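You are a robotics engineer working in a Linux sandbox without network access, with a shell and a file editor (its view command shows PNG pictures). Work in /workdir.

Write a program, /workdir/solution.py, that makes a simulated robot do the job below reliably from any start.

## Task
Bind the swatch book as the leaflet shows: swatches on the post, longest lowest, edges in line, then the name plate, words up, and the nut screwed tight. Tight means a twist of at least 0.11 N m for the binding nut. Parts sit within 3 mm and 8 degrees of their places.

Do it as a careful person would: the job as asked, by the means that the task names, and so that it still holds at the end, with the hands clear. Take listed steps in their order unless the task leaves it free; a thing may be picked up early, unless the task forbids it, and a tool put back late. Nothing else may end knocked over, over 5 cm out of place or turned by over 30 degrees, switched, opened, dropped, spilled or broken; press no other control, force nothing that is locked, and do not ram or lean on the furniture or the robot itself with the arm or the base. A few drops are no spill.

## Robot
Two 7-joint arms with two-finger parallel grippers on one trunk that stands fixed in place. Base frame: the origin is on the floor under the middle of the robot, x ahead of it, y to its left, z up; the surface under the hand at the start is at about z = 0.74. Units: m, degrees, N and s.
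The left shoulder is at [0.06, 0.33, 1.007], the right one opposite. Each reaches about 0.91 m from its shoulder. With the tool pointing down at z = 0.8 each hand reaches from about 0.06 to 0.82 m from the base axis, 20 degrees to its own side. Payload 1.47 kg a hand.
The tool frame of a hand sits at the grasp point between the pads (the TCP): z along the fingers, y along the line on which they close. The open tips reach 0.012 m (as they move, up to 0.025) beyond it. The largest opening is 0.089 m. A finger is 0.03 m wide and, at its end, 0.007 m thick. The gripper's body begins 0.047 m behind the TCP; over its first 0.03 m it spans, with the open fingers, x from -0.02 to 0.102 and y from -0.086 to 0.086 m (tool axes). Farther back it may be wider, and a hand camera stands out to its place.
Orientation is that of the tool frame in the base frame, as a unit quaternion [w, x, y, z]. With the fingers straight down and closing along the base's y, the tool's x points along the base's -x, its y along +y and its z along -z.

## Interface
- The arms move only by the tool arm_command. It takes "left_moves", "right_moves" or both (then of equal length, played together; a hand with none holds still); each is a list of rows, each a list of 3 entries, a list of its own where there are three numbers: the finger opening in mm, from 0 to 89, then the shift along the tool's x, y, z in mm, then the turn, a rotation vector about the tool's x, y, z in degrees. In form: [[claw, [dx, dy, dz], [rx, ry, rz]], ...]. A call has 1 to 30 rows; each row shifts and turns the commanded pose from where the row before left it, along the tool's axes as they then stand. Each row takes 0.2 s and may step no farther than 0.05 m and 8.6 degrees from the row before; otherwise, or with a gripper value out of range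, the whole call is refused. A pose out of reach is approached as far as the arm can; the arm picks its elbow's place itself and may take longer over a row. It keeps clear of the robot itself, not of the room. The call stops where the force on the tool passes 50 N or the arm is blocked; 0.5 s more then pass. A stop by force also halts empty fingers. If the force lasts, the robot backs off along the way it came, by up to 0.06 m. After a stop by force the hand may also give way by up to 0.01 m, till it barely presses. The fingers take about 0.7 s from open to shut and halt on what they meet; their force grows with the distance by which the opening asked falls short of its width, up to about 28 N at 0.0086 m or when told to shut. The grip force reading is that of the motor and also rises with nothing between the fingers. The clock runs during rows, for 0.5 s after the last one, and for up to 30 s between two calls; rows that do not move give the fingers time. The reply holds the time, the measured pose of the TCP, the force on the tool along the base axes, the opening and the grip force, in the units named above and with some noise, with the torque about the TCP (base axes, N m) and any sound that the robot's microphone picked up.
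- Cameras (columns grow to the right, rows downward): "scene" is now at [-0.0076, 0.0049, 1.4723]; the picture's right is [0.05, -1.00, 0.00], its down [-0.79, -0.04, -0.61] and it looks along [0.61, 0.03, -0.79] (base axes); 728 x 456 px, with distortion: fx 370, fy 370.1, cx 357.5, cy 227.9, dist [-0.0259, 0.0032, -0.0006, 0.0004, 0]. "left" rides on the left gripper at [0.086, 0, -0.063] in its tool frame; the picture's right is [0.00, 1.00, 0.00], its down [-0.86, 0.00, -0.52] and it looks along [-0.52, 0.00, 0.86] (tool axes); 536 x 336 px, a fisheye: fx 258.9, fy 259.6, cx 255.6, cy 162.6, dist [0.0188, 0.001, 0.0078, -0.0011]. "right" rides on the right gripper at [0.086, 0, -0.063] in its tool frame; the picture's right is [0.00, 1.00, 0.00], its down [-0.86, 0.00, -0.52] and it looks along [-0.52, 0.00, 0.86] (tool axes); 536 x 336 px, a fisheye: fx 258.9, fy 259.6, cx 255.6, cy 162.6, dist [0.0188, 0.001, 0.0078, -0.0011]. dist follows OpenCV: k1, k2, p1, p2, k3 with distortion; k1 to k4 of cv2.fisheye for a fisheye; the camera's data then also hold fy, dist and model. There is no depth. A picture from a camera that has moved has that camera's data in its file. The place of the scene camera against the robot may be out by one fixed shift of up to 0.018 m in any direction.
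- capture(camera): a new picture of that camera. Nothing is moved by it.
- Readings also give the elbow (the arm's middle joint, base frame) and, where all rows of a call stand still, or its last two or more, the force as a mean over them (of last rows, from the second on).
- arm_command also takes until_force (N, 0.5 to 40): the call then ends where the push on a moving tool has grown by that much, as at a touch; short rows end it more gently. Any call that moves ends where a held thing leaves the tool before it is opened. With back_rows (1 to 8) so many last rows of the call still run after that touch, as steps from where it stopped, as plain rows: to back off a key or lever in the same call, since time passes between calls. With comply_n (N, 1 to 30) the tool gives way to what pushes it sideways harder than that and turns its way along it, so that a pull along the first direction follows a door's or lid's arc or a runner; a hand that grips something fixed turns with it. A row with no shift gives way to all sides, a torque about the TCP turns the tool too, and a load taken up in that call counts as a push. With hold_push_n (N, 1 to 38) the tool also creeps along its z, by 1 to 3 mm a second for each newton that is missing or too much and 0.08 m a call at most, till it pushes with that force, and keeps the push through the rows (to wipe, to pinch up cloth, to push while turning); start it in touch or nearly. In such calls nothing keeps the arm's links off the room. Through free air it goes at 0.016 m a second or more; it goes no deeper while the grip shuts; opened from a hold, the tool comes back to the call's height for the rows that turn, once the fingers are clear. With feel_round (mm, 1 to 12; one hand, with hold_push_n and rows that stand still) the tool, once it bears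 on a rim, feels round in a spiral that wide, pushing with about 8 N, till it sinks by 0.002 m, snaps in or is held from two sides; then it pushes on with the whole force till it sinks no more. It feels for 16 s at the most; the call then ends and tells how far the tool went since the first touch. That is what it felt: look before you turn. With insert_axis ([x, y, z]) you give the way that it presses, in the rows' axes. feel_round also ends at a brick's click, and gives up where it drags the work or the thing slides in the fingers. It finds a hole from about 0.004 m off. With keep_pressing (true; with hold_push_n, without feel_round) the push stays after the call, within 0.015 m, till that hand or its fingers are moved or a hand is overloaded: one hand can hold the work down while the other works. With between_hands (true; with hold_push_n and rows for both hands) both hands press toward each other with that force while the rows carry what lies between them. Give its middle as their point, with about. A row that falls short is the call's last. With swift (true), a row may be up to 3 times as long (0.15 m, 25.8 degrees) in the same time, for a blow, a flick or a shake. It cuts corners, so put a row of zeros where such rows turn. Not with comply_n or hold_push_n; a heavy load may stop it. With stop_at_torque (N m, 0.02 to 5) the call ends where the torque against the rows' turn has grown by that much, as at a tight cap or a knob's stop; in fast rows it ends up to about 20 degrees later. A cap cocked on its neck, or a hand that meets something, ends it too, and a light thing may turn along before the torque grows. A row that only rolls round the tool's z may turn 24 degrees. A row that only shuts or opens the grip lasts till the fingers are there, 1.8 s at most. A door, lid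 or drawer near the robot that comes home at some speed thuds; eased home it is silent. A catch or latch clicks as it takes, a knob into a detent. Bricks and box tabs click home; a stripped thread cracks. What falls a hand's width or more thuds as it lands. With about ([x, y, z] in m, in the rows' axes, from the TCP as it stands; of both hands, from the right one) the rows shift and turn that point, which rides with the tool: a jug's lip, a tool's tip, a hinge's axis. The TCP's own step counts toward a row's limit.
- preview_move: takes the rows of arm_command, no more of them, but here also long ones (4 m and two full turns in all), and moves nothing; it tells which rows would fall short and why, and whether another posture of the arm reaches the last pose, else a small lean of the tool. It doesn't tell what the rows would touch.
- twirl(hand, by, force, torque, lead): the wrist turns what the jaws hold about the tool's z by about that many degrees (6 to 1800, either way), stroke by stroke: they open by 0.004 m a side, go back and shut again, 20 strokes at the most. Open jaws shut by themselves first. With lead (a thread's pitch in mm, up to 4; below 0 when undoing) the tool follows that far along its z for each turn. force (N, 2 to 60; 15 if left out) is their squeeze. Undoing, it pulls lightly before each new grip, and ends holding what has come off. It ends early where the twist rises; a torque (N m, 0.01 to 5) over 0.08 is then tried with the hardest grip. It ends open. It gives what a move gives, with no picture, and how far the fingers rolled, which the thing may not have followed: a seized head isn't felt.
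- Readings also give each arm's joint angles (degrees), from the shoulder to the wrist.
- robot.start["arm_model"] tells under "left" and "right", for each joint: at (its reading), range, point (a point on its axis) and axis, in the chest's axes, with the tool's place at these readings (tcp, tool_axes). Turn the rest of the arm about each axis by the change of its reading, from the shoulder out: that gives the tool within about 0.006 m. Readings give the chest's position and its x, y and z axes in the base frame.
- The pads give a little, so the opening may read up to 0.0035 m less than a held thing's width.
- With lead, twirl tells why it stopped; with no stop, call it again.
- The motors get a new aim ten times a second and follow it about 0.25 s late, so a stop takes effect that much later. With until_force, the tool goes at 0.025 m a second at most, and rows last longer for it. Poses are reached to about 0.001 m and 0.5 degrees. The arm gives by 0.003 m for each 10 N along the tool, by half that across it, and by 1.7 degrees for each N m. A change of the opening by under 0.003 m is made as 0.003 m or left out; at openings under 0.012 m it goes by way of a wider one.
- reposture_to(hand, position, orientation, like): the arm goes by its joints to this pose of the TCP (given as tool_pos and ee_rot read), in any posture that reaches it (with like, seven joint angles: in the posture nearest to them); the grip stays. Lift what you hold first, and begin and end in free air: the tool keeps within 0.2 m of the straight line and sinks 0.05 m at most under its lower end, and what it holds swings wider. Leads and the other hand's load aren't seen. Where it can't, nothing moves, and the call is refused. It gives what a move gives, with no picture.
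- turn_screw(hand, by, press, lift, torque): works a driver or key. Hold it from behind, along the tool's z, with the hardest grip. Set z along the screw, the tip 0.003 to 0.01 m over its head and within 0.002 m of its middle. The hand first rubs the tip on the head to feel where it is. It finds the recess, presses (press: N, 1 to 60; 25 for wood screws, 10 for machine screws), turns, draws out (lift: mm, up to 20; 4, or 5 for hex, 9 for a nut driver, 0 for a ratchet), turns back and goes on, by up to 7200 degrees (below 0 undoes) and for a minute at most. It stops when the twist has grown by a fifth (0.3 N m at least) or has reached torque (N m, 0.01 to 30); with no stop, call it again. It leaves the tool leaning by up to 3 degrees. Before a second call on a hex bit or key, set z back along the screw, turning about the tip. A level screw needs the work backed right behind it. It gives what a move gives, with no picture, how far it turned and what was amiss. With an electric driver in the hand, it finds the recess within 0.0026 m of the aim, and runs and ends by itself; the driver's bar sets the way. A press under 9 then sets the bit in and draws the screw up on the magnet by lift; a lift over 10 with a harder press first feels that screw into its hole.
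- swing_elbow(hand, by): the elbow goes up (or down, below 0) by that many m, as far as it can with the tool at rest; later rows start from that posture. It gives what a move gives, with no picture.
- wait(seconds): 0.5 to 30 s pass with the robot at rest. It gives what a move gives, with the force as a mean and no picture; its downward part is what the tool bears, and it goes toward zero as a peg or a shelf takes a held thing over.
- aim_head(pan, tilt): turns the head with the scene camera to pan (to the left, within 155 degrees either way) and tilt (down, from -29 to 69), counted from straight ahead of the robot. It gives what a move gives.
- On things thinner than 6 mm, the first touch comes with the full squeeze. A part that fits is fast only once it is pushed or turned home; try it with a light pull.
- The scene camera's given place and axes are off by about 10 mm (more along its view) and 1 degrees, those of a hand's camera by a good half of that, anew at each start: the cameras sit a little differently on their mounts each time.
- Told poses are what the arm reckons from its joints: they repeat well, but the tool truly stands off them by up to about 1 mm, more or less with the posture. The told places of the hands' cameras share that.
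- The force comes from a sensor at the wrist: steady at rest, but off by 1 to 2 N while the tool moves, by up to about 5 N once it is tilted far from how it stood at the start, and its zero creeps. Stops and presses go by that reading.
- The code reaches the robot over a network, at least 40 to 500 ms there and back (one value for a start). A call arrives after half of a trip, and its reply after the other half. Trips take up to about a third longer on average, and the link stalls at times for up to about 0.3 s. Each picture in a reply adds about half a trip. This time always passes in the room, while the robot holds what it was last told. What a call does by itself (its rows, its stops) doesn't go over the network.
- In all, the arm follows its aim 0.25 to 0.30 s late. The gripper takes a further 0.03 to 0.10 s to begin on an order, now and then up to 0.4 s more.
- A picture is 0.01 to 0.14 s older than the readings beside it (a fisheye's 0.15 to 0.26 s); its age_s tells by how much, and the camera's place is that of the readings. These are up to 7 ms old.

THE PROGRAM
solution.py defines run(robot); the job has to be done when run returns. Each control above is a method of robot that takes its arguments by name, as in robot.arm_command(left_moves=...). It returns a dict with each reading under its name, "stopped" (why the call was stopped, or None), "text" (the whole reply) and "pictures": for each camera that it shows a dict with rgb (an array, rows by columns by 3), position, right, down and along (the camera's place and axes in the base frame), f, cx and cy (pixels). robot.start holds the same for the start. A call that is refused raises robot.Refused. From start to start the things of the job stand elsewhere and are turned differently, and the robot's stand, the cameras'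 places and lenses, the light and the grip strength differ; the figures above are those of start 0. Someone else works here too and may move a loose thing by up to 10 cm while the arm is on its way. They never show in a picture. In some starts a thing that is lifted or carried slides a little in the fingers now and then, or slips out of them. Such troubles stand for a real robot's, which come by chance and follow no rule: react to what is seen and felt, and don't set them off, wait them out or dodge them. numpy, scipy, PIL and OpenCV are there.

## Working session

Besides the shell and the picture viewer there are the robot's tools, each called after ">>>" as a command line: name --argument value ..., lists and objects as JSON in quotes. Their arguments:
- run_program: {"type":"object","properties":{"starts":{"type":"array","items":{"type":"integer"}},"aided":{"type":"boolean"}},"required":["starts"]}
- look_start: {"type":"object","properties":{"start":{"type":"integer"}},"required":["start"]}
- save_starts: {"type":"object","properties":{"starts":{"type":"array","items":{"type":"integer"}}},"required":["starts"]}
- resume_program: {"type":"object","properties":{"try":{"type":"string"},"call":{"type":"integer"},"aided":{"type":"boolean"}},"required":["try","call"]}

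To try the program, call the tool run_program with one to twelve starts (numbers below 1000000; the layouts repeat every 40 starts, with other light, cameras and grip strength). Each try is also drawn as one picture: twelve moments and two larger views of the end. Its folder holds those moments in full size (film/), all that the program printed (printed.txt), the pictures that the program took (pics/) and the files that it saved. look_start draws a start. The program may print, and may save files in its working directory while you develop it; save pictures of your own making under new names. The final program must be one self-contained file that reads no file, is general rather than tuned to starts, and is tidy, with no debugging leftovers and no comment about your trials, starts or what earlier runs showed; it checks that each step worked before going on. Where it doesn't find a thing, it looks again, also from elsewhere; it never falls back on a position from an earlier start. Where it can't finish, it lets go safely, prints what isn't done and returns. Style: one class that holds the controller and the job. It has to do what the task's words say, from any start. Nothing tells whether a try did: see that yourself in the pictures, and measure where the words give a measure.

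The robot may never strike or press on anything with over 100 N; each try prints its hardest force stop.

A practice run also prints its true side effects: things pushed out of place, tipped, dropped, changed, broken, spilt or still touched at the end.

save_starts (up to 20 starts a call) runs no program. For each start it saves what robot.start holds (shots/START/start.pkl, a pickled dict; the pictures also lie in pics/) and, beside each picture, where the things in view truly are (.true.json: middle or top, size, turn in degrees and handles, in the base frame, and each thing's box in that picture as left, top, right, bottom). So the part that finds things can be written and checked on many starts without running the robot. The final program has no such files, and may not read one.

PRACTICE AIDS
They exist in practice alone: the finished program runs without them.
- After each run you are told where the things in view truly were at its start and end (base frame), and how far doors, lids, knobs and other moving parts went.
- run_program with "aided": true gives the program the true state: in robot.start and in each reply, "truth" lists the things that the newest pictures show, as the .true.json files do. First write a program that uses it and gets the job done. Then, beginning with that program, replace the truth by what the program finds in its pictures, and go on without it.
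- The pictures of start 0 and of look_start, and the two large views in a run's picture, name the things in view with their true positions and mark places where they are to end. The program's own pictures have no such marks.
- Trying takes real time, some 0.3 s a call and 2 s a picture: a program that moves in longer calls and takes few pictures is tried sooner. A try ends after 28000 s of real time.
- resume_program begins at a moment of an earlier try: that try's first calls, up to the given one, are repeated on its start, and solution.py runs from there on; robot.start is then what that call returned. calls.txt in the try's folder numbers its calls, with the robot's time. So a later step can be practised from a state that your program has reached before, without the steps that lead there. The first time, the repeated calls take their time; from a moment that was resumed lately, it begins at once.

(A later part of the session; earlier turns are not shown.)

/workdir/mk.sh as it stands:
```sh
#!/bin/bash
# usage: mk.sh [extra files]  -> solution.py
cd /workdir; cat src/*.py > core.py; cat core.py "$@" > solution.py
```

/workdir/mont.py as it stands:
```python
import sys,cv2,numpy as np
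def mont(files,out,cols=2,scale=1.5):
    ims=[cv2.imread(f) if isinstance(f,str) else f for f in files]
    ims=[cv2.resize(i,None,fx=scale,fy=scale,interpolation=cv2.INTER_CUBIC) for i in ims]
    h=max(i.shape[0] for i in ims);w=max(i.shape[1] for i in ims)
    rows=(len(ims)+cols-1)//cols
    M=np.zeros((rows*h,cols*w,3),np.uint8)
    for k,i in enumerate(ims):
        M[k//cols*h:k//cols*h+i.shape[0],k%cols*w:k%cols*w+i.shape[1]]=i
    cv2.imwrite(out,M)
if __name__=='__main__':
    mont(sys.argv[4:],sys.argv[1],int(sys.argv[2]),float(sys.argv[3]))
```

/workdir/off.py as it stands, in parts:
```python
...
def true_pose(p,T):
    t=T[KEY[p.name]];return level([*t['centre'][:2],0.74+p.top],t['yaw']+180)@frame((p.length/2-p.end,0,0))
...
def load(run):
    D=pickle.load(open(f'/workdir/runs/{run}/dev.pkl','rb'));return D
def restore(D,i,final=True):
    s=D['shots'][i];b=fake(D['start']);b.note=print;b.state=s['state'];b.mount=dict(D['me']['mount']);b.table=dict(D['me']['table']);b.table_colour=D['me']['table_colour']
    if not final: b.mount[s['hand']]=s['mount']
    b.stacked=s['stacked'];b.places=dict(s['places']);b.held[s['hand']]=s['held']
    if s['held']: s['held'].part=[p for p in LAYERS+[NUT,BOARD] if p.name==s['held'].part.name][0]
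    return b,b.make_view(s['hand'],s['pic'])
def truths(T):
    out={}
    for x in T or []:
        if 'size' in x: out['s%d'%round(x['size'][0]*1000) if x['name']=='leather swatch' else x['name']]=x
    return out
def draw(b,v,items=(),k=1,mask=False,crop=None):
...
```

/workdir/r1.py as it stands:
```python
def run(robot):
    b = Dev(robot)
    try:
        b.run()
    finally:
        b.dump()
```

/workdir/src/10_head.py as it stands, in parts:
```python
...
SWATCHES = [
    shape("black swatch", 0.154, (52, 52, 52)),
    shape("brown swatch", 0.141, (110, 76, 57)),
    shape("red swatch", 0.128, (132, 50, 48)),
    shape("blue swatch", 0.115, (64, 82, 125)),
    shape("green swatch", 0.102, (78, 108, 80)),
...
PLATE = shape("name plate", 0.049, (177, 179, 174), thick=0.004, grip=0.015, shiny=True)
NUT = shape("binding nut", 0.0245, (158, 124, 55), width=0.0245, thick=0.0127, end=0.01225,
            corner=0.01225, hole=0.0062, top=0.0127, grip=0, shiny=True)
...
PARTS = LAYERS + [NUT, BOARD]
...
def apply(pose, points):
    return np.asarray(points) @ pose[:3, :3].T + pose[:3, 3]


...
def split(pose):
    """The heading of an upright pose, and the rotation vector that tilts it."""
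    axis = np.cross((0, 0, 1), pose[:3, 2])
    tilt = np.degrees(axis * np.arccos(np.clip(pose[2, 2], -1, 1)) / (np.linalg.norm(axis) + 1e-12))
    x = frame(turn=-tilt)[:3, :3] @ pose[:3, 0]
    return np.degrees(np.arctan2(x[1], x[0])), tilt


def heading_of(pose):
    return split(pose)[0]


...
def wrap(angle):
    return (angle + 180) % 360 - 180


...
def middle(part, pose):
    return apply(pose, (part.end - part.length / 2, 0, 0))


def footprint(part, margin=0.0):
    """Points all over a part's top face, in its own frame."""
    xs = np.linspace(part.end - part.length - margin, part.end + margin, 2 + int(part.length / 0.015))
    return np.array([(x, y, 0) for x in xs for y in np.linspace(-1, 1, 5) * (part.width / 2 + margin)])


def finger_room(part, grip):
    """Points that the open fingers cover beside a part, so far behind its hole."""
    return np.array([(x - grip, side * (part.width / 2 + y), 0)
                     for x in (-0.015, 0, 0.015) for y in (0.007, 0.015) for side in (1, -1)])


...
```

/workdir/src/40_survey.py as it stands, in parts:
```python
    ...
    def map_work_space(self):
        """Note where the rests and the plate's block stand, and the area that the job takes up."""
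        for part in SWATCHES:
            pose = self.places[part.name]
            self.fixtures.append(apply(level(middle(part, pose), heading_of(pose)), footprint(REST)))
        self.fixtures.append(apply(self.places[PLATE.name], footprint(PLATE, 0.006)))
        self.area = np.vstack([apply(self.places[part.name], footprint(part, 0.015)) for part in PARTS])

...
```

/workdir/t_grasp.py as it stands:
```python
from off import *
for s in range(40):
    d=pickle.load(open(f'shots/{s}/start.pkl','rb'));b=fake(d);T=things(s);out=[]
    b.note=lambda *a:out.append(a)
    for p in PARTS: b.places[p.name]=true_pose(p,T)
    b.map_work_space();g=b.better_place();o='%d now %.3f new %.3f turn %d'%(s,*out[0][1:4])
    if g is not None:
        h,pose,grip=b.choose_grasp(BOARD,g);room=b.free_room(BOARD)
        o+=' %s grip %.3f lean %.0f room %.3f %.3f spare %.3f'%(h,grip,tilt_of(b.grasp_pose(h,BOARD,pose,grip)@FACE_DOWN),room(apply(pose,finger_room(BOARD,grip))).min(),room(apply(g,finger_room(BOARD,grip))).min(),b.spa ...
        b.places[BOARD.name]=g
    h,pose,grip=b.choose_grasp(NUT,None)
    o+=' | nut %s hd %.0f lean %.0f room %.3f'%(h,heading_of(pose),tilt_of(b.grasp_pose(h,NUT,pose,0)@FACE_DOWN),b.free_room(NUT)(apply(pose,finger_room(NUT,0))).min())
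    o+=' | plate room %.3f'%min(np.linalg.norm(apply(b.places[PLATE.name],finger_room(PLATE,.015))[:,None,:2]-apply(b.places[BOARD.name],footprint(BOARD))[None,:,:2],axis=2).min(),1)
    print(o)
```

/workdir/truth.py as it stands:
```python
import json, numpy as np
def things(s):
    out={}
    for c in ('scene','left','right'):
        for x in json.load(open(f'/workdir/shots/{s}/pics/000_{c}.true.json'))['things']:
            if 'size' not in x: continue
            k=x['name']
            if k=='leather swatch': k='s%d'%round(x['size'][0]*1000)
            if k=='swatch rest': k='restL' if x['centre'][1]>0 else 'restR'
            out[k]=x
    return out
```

```bash
cd /workdir && python3 - <<'E'
def sub(f,a,b,n=1):
    s=open(f).read(); assert a in s,(f,a); open(f,'w').write(s.replace(a,b))
sub('src/40_survey.py','''        self.fixtures.append(apply(self.places[PLATE.name], footprint(PLATE, 0.006)))
''','''        for points in (footprint(PLATE, 0.006), finger_room(PLATE, PLATE.grip)):
            self.fixtures.append(apply(self.places[PLATE.name], points))
''')
E
export OMP_NUM_THREADS=1 OPENBLAS_NUM_THREADS=1; ./mk.sh dev.py r1.py; python3 t_grasp.py | awk '$5<0.012'
```

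```text
3 now -0.131 new 0.008 turn 0 left grip 0.055 lean 0 room 0.062 0.008 spare 0.152 | nut left hd -60 lean 0 room 0.009 | plate room 0.027
```

>>> run_program --starts '[3,32,18]' --aided true

```text
start 3: the program ran to its end; ended at 366 s after 158 calls; force stops 0; side effects: none; picture: runs/022_start3/film.png
truly, at the start (base frame, m): back board middle [0.703, 0.104, 0.762], turned 169.0 degrees; leather swatch middle [0.695, -0.112, 0.758], turned -109.0 degrees; leather swatch middle [0.573, 0.295, 0.758], turned -92.0 degrees; leather swatch middle [0.547, -0.062, 0.758], turned -109.0 degrees; leather swatch middle [0.729, 0.29, 0.758], turned -92.0 degrees; leather swatch middle [0.495, 0.298, 0.758], turned -92.0 degrees; leather swatch middle [0.769, -0.137, 0.758], turned -109.0 degrees; leather swatch middle [0.651, 0.293, 0.758], turned -92.0 degrees; leather swatch middle [0.621, -0.087, 0.758], turned -109.0 degrees; name plate middle [0.565, 0.155, 0.758], turned -94.0 degrees; binding nut middle [0.476, 0.145, 0.746], turned 111.0 degrees; plate block middle [0.565, 0.155, 0.748], turned -94.0 degrees; swatch rest middle [0.612, 0.294, 0.748], turned -92.0 degrees; swatch rest middle [0.658, -0.1, 0.748], turned -109.0 degrees
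truly, at the end (base frame, m): back board middle [0.559, 0.072, 0.762], turned 166.0 degrees; leather swatch middle [0.568, 0.07, 0.746], turned 166.0 degrees; leather swatch middle [0.573, 0.295, 0.758], turned -92.0 degrees; leather swatch middle [0.548, -0.062, 0.758], turned -109.0 degrees; leather swatch middle [0.729, 0.29, 0.758], turned -92.0 degrees; leather swatch middle [0.495, 0.298, 0.758], turned -92.0 degrees; leather swatch middle [0.769, -0.138, 0.758], turned -109.0 degrees; leather swatch middle [0.651, 0.293, 0.758], turned -92.0 degrees; leather swatch middle [0.621, -0.087, 0.758], turned -109.0 degrees; name plate middle [0.565, 0.155, 0.758], turned -94.0 degrees; binding nut middle [0.476, 0.145, 0.746], turned 111.0 degrees; brown mailer left front ear middle [0.556, -0.421, 0.741], turned to -0.0 degrees (shut 90.0, open 0.0); brown mailer front wall middle [0.555, -0.53, 0.741], turned to 0.0 degrees (shut 90.0, open 0.0); brown mailer left outer wall middle [0.64, -0.41, 0.741], turned to -0.0 degrees (shut 90.0, open 0.0); brown mailer middle [0.64, -0.53, 0.741], turned -90.0 degrees; brown mailer left wall top middle [0.64, -0.375, 0.741], turned to 0.0 degrees (shut 90.0, open 0.0)
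truly, parts that move: brown mailer left front ear turns from 90 (shut) to 0 (open) degrees: -0 at the start, -0 to -0 on the way, -0 at the end; brown mailer front wall turns from 90 (shut) to 0 (open) degrees: 0 at the start, 0 to 0 on the way, 0 at the end; brown mailer left wall top turns from 90 (shut) to 0 (open) degrees: 0 at the start, 0 to 0 on the way, 0 at the end; brown mailer left outer wall turns from 90 (shut) to 0 (open) degrees: -0 at the start, -0 to -0 on the way, -0 at the end; brown mailer left inner wall turns from 90 (shut) to 0 (open) degrees: 0 at the start, 0 to 0 on the way, 0 at the end; brown mailer right front ear turns from 90 (shut) to 0 (open) degrees: -0 at the start, -0 to -0 on the way, -0 at the end
Stopped: the book does not show clearly. Not done: black swatch on the post, brown swatch on the post, red swatch on the post, blue swatch on the post, green swatch on the post, orange swatch on the post, tan swatch on the post, white swatch on the post, name plate on the post, binding nut on the post, edges in line, nut tight.

start 32: the program ran to its end; ended at 270 s after 135 calls; force stops 0; side effects: none; picture: runs/022_start32/film.png
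truly, at the start (base frame, m): back board middle [0.682, -0.008, 0.762], turned 100.0 degrees; leather swatch middle [0.666, -0.218, 0.758], turned -84.0 degrees; leather swatch middle [0.573, 0.218, 0.758], turned -87.0 degrees; leather swatch middle [0.511, -0.235, 0.758], turned -84.0 degrees; leather swatch middle [0.729, 0.225, 0.758], turned -87.0 degrees; leather swatch middle [0.495, 0.214, 0.758], turned -87.0 degrees; leather swatch middle [0.743, -0.21, 0.758], turned -84.0 degrees; leather swatch middle [0.651, 0.222, 0.758], turned -87.0 degrees; leather swatch middle [0.588, -0.226, 0.758], turned -84.0 degrees; name plate middle [0.517, 0.06, 0.758], turned -100.0 degrees; binding nut middle [0.779, -0.057, 0.746], turned 4.0 degrees; swatch rest middle [0.612, 0.22, 0.748], turned -87.0 degrees; plate block middle [0.517, 0.06, 0.748], turned -100.0 degrees; swatch rest middle [0.627, -0.222, 0.748], turned -84.0 degrees; pronged buckle middle [0.66, 0.57, 0.762], turned -2.0 degrees; pronged buckle middle [0.75, 0.57, 0.762], turned 3.0 degrees
truly, at the end (base frame, m): back board middle [0.61, 0.031, 0.762], turned 91.0 degrees; leather swatch middle [0.61, 0.021, 0.746], turned 91.0 degrees; leather swatch middle [0.573, 0.218, 0.758], turned -87.0 degrees; leather swatch middle [0.511, -0.235, 0.758], turned -84.0 degrees; leather swatch middle [0.729, 0.225, 0.758], turned -87.0 degrees; leather swatch middle [0.495, 0.214, 0.758], turned -87.0 degrees; leather swatch middle [0.743, -0.21, 0.758], turned -84.0 degrees; leather swatch middle [0.651, 0.222, 0.758], turned -87.0 degrees; leather swatch middle [0.588, -0.226, 0.758], turned -84.0 degrees; name plate middle [0.517, 0.06, 0.758], turned -100.0 degrees; binding nut middle [0.779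, -0.057, 0.746], turned 4.0 degrees; brown mailer left front ear middle [0.556, -0.521, 0.741], turned to -0.0 degrees (shut 90.0, open 0.0); brown mailer left wall top middle [0.64, -0.475, 0.741], turned to 0.0 degrees (shut 90.0, open 0.0); brown mailer left inner wall middle [0.64, -0.441, 0.741], turned to 0.0 degrees (shut 90.0, open 0.0); brown mailer left outer wall middle [0.64, -0.51, 0.741], turned to -0.0 degrees (shut 90.0, open 0.0); brown mailer front wall middle [0.555, -0.63, 0.741], turned to 0.0 degrees (shut 90.0, open 0.0)
truly, parts that move: brown mailer left front ear turns from 90 (shut) to 0 (open) degrees: -0 at the start, -0 to -0 on the way, -0 at the end; brown mailer left wall top turns from 90 (shut) to 0 (open) degrees: 0 at the start, 0 to 0 on the way, 0 at the end; brown mailer left inner wall turns from 90 (shut) to 0 (open) degrees: 0 at the start, 0 to 0 on the way, 0 at the end; brown mailer left outer wall turns from 90 (shut) to 0 (open) degrees: -0 at the start, -0 to -0 on the way, -0 at the end; brown mailer front wall turns from 90 (shut) to 0 (open) degrees: 0 at the start, 0 to 0 on the way, 0 at the end
Stopped: the back board is nowhere to be seen. Not done: black swatch on the post, brown swatch on the post, red swatch on the post, blue swatch on the post, green swatch on the post, orange swatch on the post, tan swatch on the post, white swatch on the post, name plate on the post, binding nut on the post, edges in line, nut tight.

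start 18: the program ran to its end; ended at 273 s after 135 calls; force stops 0; side effects: none; picture: runs/022_start18/film.png
truly, at the start (base frame, m): back board middle [0.686, 0.088, 0.762], turned -98.0 degrees; leather swatch middle [0.642, -0.136, 0.758], turned -101.0 degrees; leather swatch middle [0.569, 0.317, 0.758], turned -94.0 degrees; leather swatch middle [0.488, -0.107, 0.758], turned -101.0 degrees; leather swatch middle [0.725, 0.307, 0.758], turned -94.0 degrees; leather swatch middle [0.491, 0.322, 0.758], turned -94.0 degrees; leather swatch middle [0.718, -0.15, 0.758], turned -101.0 degrees; leather swatch middle [0.647, 0.312, 0.758], turned -94.0 degrees; leather swatch middle [0.565, -0.121, 0.758], turned -101.0 degrees; name plate middle [0.512, 0.088, 0.758], turned -77.0 degrees; binding nut middle [0.6, 0.196, 0.746], turned 5.0 degrees; swatch rest middle [0.603, -0.128, 0.748], turned -101.0 degrees; plate block middle [0.512, 0.088, 0.748], turned -77.0 degrees; swatch rest middle [0.608, 0.314, 0.748], turned -94.0 degrees; brown mailer left inner wall middle [0.59, -0.341, 0.741], turned to 0.0 degrees (shut 90.0, open 0.0); brown mailer left wall top middle [0.59, -0.375, 0.741], turned to 0.0 degrees (shut 90.0, open 0.0)
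truly, at the end (base frame, m): back board middle [0.546, 0.162, 0.762], turned -38.0 degrees; leather swatch middle [0.539, 0.168, 0.746], turned -37.0 degrees; leather swatch middle [0.569, 0.317, 0.758], turned -94.0 degrees; leather swatch middle [0.488, -0.107, 0.758], turned -101.0 degrees; leather swatch middle [0.725, 0.307, 0.758], turned -94.0 degrees; leather swatch middle [0.491, 0.322, 0.758], turned -94.0 degrees; leather swatch middle [0.718, -0.15, 0.758], turned -101.0 degrees; leather swatch middle [0.647, 0.312, 0.758], turned -94.0 degrees; leather swatch middle [0.565, -0.121, 0.758], turned -101.0 degrees; name plate middle [0.512, 0.088, 0.758], turned -77.0 degrees; binding nut middle [0.6, 0.196, 0.746], turned 5.0 degrees; brown mailer left front ear middle [0.506, -0.421, 0.741], turned to -0.0 degrees (shut 90.0, open 0.0); brown mailer front wall middle [0.505, -0.53, 0.741], turned to 0.0 degrees (shut 90.0, open 0.0); brown mailer left outer wall middle [0.59, -0.41, 0.741], turned to -0.0 degrees (shut 90.0, open 0.0); brown mailer middle [0.59, -0.53, 0.741], turned -90.0 degrees; brown mailer left wall top middle [0.59, -0.375, 0.741], turned to 0.0 degrees (shut 90.0, open 0.0)
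truly, parts that move: brown mailer left inner wall turns from 90 (shut) to 0 (open) degrees: 0 at the start, 0 to 0 on the way, 0 at the end; brown mailer left wall top turns from 90 (shut) to 0 (open) degrees: 0 at the start, 0 to 0 on the way, 0 at the end; brown mailer left front ear turns from 90 (shut) to 0 (open) degrees: -0 at the start, -0 to -0 on the way, -0 at the end; brown mailer front wall turns from 90 (shut) to 0 (open) degrees: 0 at the start, 0 to 0 on the way, 0 at the end; brown mailer left outer wall turns from 90 (shut) to 0 (open) degrees: -0 at the start, -0 to -0 on the way, -0 at the end; brown mailer left back ear turns from 90 (shut) to 0 (open) degrees: 0 at the start, 0 to 0 on the way, 0 at the end; brown mailer left lid wing turns from 90 (shut) to 0 (open) degrees: 0 at the start, 0 to 0 on the way, 0 at the end
Stopped: the back board is nowhere to be seen. Not done: black swatch on the post, brown swatch on the post, red swatch on the post, blue swatch on the post, green swatch on the post, orange swatch on the post, tan swatch on the post, white swatch on the post, name plate on the post, binding nut on the post, edges in line, nut tight.
```

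```bash
cd /workdir; ls runs | tail -3; tail -n 3 runs/022*/printed.txt runs/022*/dev.txt | cut -c1-250
```

```text
022_start18
022_start3
022_start32
==> runs/022_start18/printed.txt <==
Stopped: the back board is nowhere to be seen. Not done: black swatch on the post, brown swatch on the post, red swatch on the post, blue swatch on the post, green swatch on the post, orange swatch on the post, tan swatch on the post, white swatch on

==> runs/022_start3/printed.txt <==
Stopped: the book does not show clearly. Not done: black swatch on the post, brown swatch on the post, red swatch on the post, blue swatch on the post, green swatch on the post, orange swatch on the post, tan swatch on the post, white swatch on the p

==> runs/022_start32/printed.txt <==
Stopped: the back board is nowhere to be seen. Not done: black swatch on the post, brown swatch on the post, red swatch on the post, blue swatch on the post, green swatch on the post, orange swatch on the post, tan swatch on the post, white swatch on

==> runs/022_start18/dev.txt <==
261 look 35 right inspect/locate/look_at j -21 -2 24 127 1 55 3
264 look 36 right inspect/locate/look_at j -12 34 21 80 -12 68 10
273 end real 280.6913 cpu 32.5495

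==> runs/022_start3/dev.txt <==
357 look 29 left inspect/locate/look_at j 7 15 20 96 -5 69 118
357 located back board [0.63 0.06 0.74] -13.5864
366 end real 366.508 cpu 27.7443

==> runs/022_start32/dev.txt <==
261 look 34 right inspect/locate/look_at j 3 33 0 79 0 68 3
264 look 35 right inspect/locate/look_at j 4 -1 0 127 0 55 4
270 end real 279.7777 cpu 34.9159
```

```bash
cd /workdir; for s in 3 32 18; do grep -v "survey/look_at\|locate/look_at" runs/022_start$s/dev.txt | cut -c1-210 | head -42; echo; done
```

```text
0 reposture left [0.42 0.3  1.02] [37.7, -21.5, -16.3, 128.9, -6.2, 72.0, -155.7]
34 calibrated left 4 [ 0.1  1.2 -0.8 -0.2 -0.3  0.6] 0.1574 [-1.14 -0.4  -0.78  0.76 -0.13  0.12 -0.16  0.92  0.   -0.15  0.53  0.15  0.68 -0.94  0.55]
40 reposture right [ 0.42 -0.3   1.02] [-18.0, -9.3, -0.5, 131.5, 0.2, 57.9, 101.4]
48 reposture left [0.45 0.46 0.94] [13.0, -11.0, -30.2, 131.7, -6.5, 58.1, 76.6]
72 calibrated right 3 [ 0.4 -0.6  2.7 -0.4  0.7 -0. ] 0.1486 [ 0.48 -0.4  -0.08 -0.66 -0.5  -0.43  1.07  0.69 -0.25  0.85 -0.07  0.61 -1.75  0.28  0.09]
94 reposture right [ 0.45 -0.46  0.94] [27.9, -13.1, -44.2, 131.5, -10.6, 58.6, 80.2]
105 stop left lower  the force on the tool changed by as much as was asked; the commanded  F [0.2, -0.1, 0.6] p [0.5003, 0.0506, 0.7658]
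105 table left 0.0007 [0.2, -0.1, 0.6] [0.5  0.05 0.  ]
124 stop right lower  the force on the tool changed by as much as was asked; the commanded  F [-0.1, -0.5, 0.8] p [0.4992, 0.0505, 0.7642]
124 table right -0.0009 [-0.1, -0.5, 0.8] [0.5  0.05 0.  ]
128 margin -0.1277 0.0085 0 [0.63 0.06 0.  ]
138 look 12 left pick/inspect/look_at j 12 52 16 48 -13 81 12
138 book [0.87 3.31 0.24] -11.4545 0.99009514 [0.88]
145 at pick [0.16 0.02 0.16] lean 0.0 grip 0.05
148 gripped back board 0.0581 16.6 [49.79 -0.56 17.74] [-0.2, 0.2, 1.2]
155 stop left <genexpr>  the held thing left the tool; the commanded pose is now the measured  F [0.3, -0.1, 0.2] p [0.5764, 0.0696, 0.7926]
162 look 13 left bring_book/inspect/look_at j 9 22 21 96 -9 64 21 back board[581, 77, 762, 166, 0]
162 book [23.21  0.57  0.04] -14.1925 0.7493075 [0.86]
162 margin -0.0112 0.0089 0 [0.63 0.06 0.  ]
167 look 14 left pick/inspect/look_at j 9 26 20 90 -10 66 18
167 book [-0.61 -0.07 -0.03] -14.1365 0.99901533 [0.86]
174 at pick [ 0.03 -0.67  0.66] lean 0.0 grip 0.045
176 gripped back board 0.0581 15.9 [45.11 -0.37 17.69] [-0.1, 0.3, 1.0]
186 stop left lower  the force on the tool changed by as much as was asked; the commanded  F [-0.1, 0.2, 1.3] p [0.5814, 0.0658, 0.7629]
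192 look 15 left bring_book/inspect/look_at j 10 22 20 95 -8 64 18 back board[559, 72, 762, 165, 0]
192 book [ 0.06 -0.21 -0.15] -14.5825 0.99667233 [0.87]
192 margin 0.0089 0.008 0 [0.63 0.06 0.  ]
202 look 16 right run/add/pick j 11 56 20 58 -18 68 -42
202 seen black swatch [ 2.85 -3.15 -4.7 ] 0.4678 0.9609615
208 at pick [-0.31 -0.62  0.75] lean 0.0 grip 0.025
210 gripped black swatch 0.0435 0.3 [25.67  0.08 19.51] [0.2, 0.0, 0.2]
211 PICK MISSED black swatch 0.0435
218 look 17 right run/add/pick j 11 57 20 57 -17 69 -43 s154[701, -114, 758, -110, 0]
218 seen black swatch [ 8.26 -2.56  0.01] -1.836 0.96069825
223 at pick [-0.48  0.09  0.14] lean 0.0 grip 0.025
225 gripped black swatch 0.0435 0.1 [25.05  0.33 18.94] [0.1, -0.1, 0.3]
226 PICK MISSED black swatch 0.0435
232 look 18 right run/add/pick j 10 56 19 59 -17 68 -42
232 seen black swatch [ 3.55 -1.55  0.13] -1.15 0.95063245
238 at pick [ 0.86 -0.53  0.62] lean 0.0 grip 0.04
240 gripped black swatch 0.0435 0.0 [40.32 -0.58 18.82] [-0.7, 0.0, 0.6]
241 PICK MISSED black swatch 0.0435

0 reposture left [0.42 0.3  1.02] [-30.0, 22.2, 45.4, 92.9, -16.6, 71.7, -161.5]
21 calibrated left 4 [-0.1 -0.   2.2 -1.4  0.7 -0.8] 0.1509 [ 0.09  0.76  0.06 -0.12  0.02 -0.54  0.82 -0.74  0.4  -0.94  0.09 -0.17  0.16 -0.17  0.15]
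25 reposture right [ 0.45 -0.46  0.94] [58.6, -30.2, -69.2, 129.9, -31.1, 65.5, -113.4]
30 reposture right [ 0.42 -0.3   1.02] [-1.6, -9.7, -16.3, 131.7, -3.0, 57.7, -136.2]
35 reposture left [0.45 0.46 0.94] [15.6, -10.3, -32.4, 130.8, -6.6, 58.4, 77.0]
56 calibrated right 4 [-0.3 -0.1  2.1 -0.3  0.5  0.8] 0.1338 [ 1.07 -0.53  0.17 -0.93  0.59 -0.43 -0.23  0.07  0.32 -0.09  0.23 -0.36  0.17 -0.34  0.2 ]
79 reposture right [ 0.45 -0.46  0.94] [21.8, -12.0, -38.7, 131.8, -8.5, 57.8, 78.1]
90 stop left lower  the force on the tool changed by as much as was asked; the commanded  F [0.2, -0.3, 0.7] p [0.5201, -0.0145, 0.7659]
90 table left 0.0008 [0.2, -0.3, 0.7] [ 0.52 -0.01  0.  ]
106 stop right lower  the force on the tool changed by as much as was asked; the commanded  F [-0.1, 0.1, 0.4] p [0.5196, -0.0145, 0.7655]
106 table right 0.0004 [-0.1, 0.1, 0.4] [ 0.52 -0.01  0.  ]
109 margin -0.0592 0.022 -10 [ 0.61 -0.04  0.  ]
115 look 12 right pick/inspect/look_at j 24 52 7 47 -6 80 108 pronged buckle[660, 570, 762, -2, 0]
115 book [-0.96 -0.41  0.14] -79.3478 0.93731 [0.96]
121 at pick [ 0.37 -0.09  0.96] lean 0.0 grip 0.045
122 gripped back board 0.058 16.4 [44.82  0.15 17.83] [-0.1, 0.3, -0.1]
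125 stop right rise  the held thing left the tool; the commanded pose is now the measured  F [-0.1, 0.2, 0.0] p [0.6856, -0.0325, 0.792]
125 PICK MISSED back board 0.0512
127 margin -0.0579 0.022 -10 [ 0.61 -0.04  0.  ]
131 look 13 right pick/inspect/look_at j 24 52 7 45 -6 82 108
131 book [ 0.71 -2.55  0.03] -78.8416 0.9491784 [0.97]
137 at pick [0.78 0.02 0.26] lean 0.0 grip 0.045
139 gripped back board 0.058 16.8 [44.89  0.72 17.76] [-0.2, 0.0, 0.2]
147 stop right lower  the force on the tool changed by as much as was asked; the commanded  F [-0.1, 0.1, -0.2] p [0.6099, 0.0053, 0.7629]
152 look 14 right bring_book/inspect/look_at j 29 39 6 68 -4 73 124 back board[610, 31, 762, 91, 0] pronged buckle[660, 630, 762, 2, 0]
152 book [ 0.71 -0.11 -0.09] -89.2234 0.9297608 [0.97]
152 margin 0.022 0.022 0 [ 0.61 -0.04  0.  ]
160 look 15 right run/add/pick j -12 43 34 87 -27 58 -66 pronged buckle[660, 570, 762, -2, 0]
160 seen black swatch [0.31 0.33 0.44] 0.0617 1.0
164 at pick [ 0.13 -0.61 -0.22] lean 0.0 grip 0.025
166 gripped black swatch 0.0499 16.5 [25.61  0.12 18.73] [-0.3, 0.4, 0.2]
176 look 16 right run/add/thread j 33 46 2 74 -2 60 124 s154[607, 72, 803, 90, 0] pronged buckle[660, 630, 762, 2, 0]
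176 held [25.4   0.52 18.82] [1.   1.   0.   1.   0.91]
176 post [-0.45 -0.15] 18.515242 0.7044 [78.64 61.78 26.06]
181 hover [-0.2   0.15  4.85]
183 through 3.9516 [ 0.1   0.25 -1.05] [0.1, 0.1, -0.3]
186 down -0.6472 [0.0, 0.1, 0.2]
190 look 17 right add/inspect/look_at j 32 39 1 67 -1 74 122 s154[610, 21, 746, 91, 0] pronged buckle[660, 570, 762, -2, 0] pronged buckle[660, 630, 762, 2, 0]
190 BOOK NOT FOUND
270 end real 279.7777 cpu 34.9159

0 reposture left [0.42 0.3  1.02] [37.0, -14.0, -23.2, 127.1, -6.0, 66.0, -163.0]
24 calibrated left 5 [-0.3  0.1 -1.4 -1.9 -0.5 -0.3] 0.199 [ 0.57 -0.16  0.42 -0.57  0.49 -0.5   0.36 -0.34  0.2  -0.19 -0.24 -0.41 -0.18  0.24  0.34]
29 reposture right [ 0.42 -0.3   1.02] [2.0, -10.0, -19.7, 131.8, -3.8, 57.6, -135.4]
53 calibrated right 4 [-0.2 -0.3  0.6  0.2 -0.7  0.1] 0.1262 [ 1.28  0.49 -0.22 -0.81 -0.56 -0.4  -0.41  0.52  0.21  0.2  -0.44 -0.35 -0.25 -0.02  0.72]
75 reposture right [ 0.45 -0.46  0.94] [21.6, -12.1, -38.0, 131.5, -8.8, 58.6, 78.5]
85 stop left lower  the force on the tool changed by as much as was asked; the commanded  F [0.2, 0.5, 1.3] p [0.5198, 0.0152, 0.7648]
85 table left -0.0003 [0.2, 0.5, 1.3] [0.52 0.02 0.  ]
103 stop right lower  the force on the tool changed by as much as was asked; the commanded  F [0.1, -0.2, 0.7] p [0.5194, 0.0146, 0.765]
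103 table right -0.0001 [0.1, -0.2, 0.7] [0.52 0.02 0.  ]
107 margin -0.1054 0.004 60 [0.49 0.21 0.  ]
116 look 12 left pick/inspect/look_at j 23 44 -4 59 4 77 102
116 book [ 2.81 -0.53 -0.77] 81.9198 0.9948124 [0.96]
122 at pick [-0.12  0.45 -0.24] lean 0.0 grip 0.125
124 gripped back board 0.0579 19.5 [124.69  -0.51  17.18] [0.0, -0.1, 0.7]
134 stop left lower  the force on the tool changed by as much as was asked; the commanded  F [0.2, -0.3, 0.5] p [0.5896, 0.1298, 0.7624]
138 look 13 left bring_book/inspect/look_at j 40 10 -23 112 4 59 159 back board[546, 162, 762, -37, 0]
138 book [0.39 0.13 0.06] 142.6044 0.96217203 [0.97]
138 margin 0.004 0.004 0 [0.49 0.21 0.  ]
143 reposture left [0.45 0.46 0.94] [21.6, -11.7, -38.5, 131.5, -7.9, 57.9, 107.6]
149 look 14 right run/add/pick j 10 36 10 90 -8 54 123
149 NOT FOUND black swatch
151 located black swatch [ 0.65 -0.08  0.76] 79.2106
159 look 16 right run/add/pick j -6 47 39 82 -32 62 -41
159 seen black swatch [0.13 0.01 0.2 ] -0.1172 0.93254375
163 at pick [-0.42 -0.22  0.63] lean 0.0 grip 0.025
165 gripped black swatch 0.0496 19.1 [25.26  0.42 19.3 ] [-0.1, -0.3, 0.1]
172 look 17 right run/add/thread j 23 65 46 54 -43 75 -82 s154[585, 136, 802, -37, 0] pronged buckle[610, 730, 762, 2, 0]
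172 held [25.31  0.26 19.24] [0.91 0.47 0.   0.99 0.8 ]
172 SLID? 0.79534674 0.8124994 [25.34  0.28 19.28] [ 0.17 -1.26  0.16]
172 post [ 0.3  -0.15] 129.5419 0.7017 [237.94 192.94  95.44]
182 hover [0.11 0.17 4.24]
184 through 4.1612 [ 0.11  0.27 -1.26] [-0.4, 0.1, 0.2]
188 down -0.8308 [-0.1, -0.2, 0.0]
193 look 18 right add/inspect/look_at j 27 58 47 46 -39 87 -83 s154[539, 168, 746, -37, 0] pronged buckle[610, 670, 762, -2, 0] pronged buckle[610, 730, 762, 2, 0]
193 BOOK NOT FOUND
197 reposture right [ 0.45 -0.46  0.94] [-117.4, 35.0, 108.6, 129.0, -35.4, 68.2, -110.3]
273 end real 280.6913 cpu 32.5495
```

```bash
cd /workdir; export OMP_NUM_THREADS=1 OPENBLAS_NUM_THREADS=1; cat > t_stock.py <<'E'
from off import *
def err(p,pose,T):
    t=true_pose(p,T);d=1000*(np.array(middle(p,pose))-middle(p,t))
    return '%s(%.0f %.0f %.0f|%.0f)'%(p.name.split()[0 if 'swatch' in p.name else 1],*d,0 if p is NUT else wrap(heading_of(pose)-heading_of(t)))
if __name__=='__main__':
  for run in sys.argv[1:]:
    D=load(run);s=int(run.split('start')[1])%40;T=things(s)
    sh=[x for x in D['shots'] if 'take_stock' not in x['tag'] and 'survey' not in x['tag']][0]
    print(run,*[err(p,sh['places'][p.name],T) for p in PARTS])
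E
python3 t_stock.py 022_start3 022_start18 022_start32; python3 - <<'E'
from off import *
D=load('022_start3');ims=[]
for i in (7,9,16,17):
    b,v=restore(D,i);T=truths(D['shots'][i]['truth']);p=SWATCHES[0]
    nxt=D['shots'][max(i+1,12)]['places'][p.name]
    print(i,nxt[:3,3],true_pose(p,T)[:3,3]*1000, 1000*nxt[:3,3])
    ims.append(draw(b,v,[(p,nxt)],k=2))
mont(ims,'v/a.png',2,.9)
E
```

```text
022_start3 black(-4 2 4|-0) brown(-1 -0 -0|0) red(-1 0 2|-0) blue(-1 -0 0|-0) green(-0 -1 1|-0) orange(-1 -1 -1|0) tan(-1 -1 -0|0) white(-1 -1 1|0) plate(-0 -0 1|-1) nut(-0 -1 1|0) board(-1 -3 0|-1)
022_start18 black(4 38 2|-179) brown(108 -195 8|-4) red(1 6 0|0) blue(-0 1 -0|0) green(0 1 0|0) orange(0 0 0|0) tan(-0 1 -0|0) white(0 0 1|0) plate(-0 1 -1|1) nut(-0 0 -0|0) board(-2 3 0|1)
022_start32 black(-0 -1 0|-0) brown(41 -435 2|-177) red(-0 0 0|-0) blue(1 2 -0|-0) green(0 1 -0|0) orange(1 -1 -0|-0) tan(1 1 -0|-0) white(0 -0 1|0) plate(-1 -0 -0|1) nut(1 1 1|0) board(1 0 0|1)
7 [ 0.71 -0.05  0.76] [714.86 -54.32 759.8 ] [710.94 -52.67 764.25]
9 [ 0.71 -0.05  0.76] [714.86 -54.32 759.8 ] [710.94 -52.67 764.25]
16 [ 0.71 -0.06  0.76] [714.86 -54.32 759.8 ] [713.8  -55.72 759.55]
17 [ 0.72 -0.06  0.76] [721.86 -56.68 759.8 ] [722.06 -58.18 759.56]
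```

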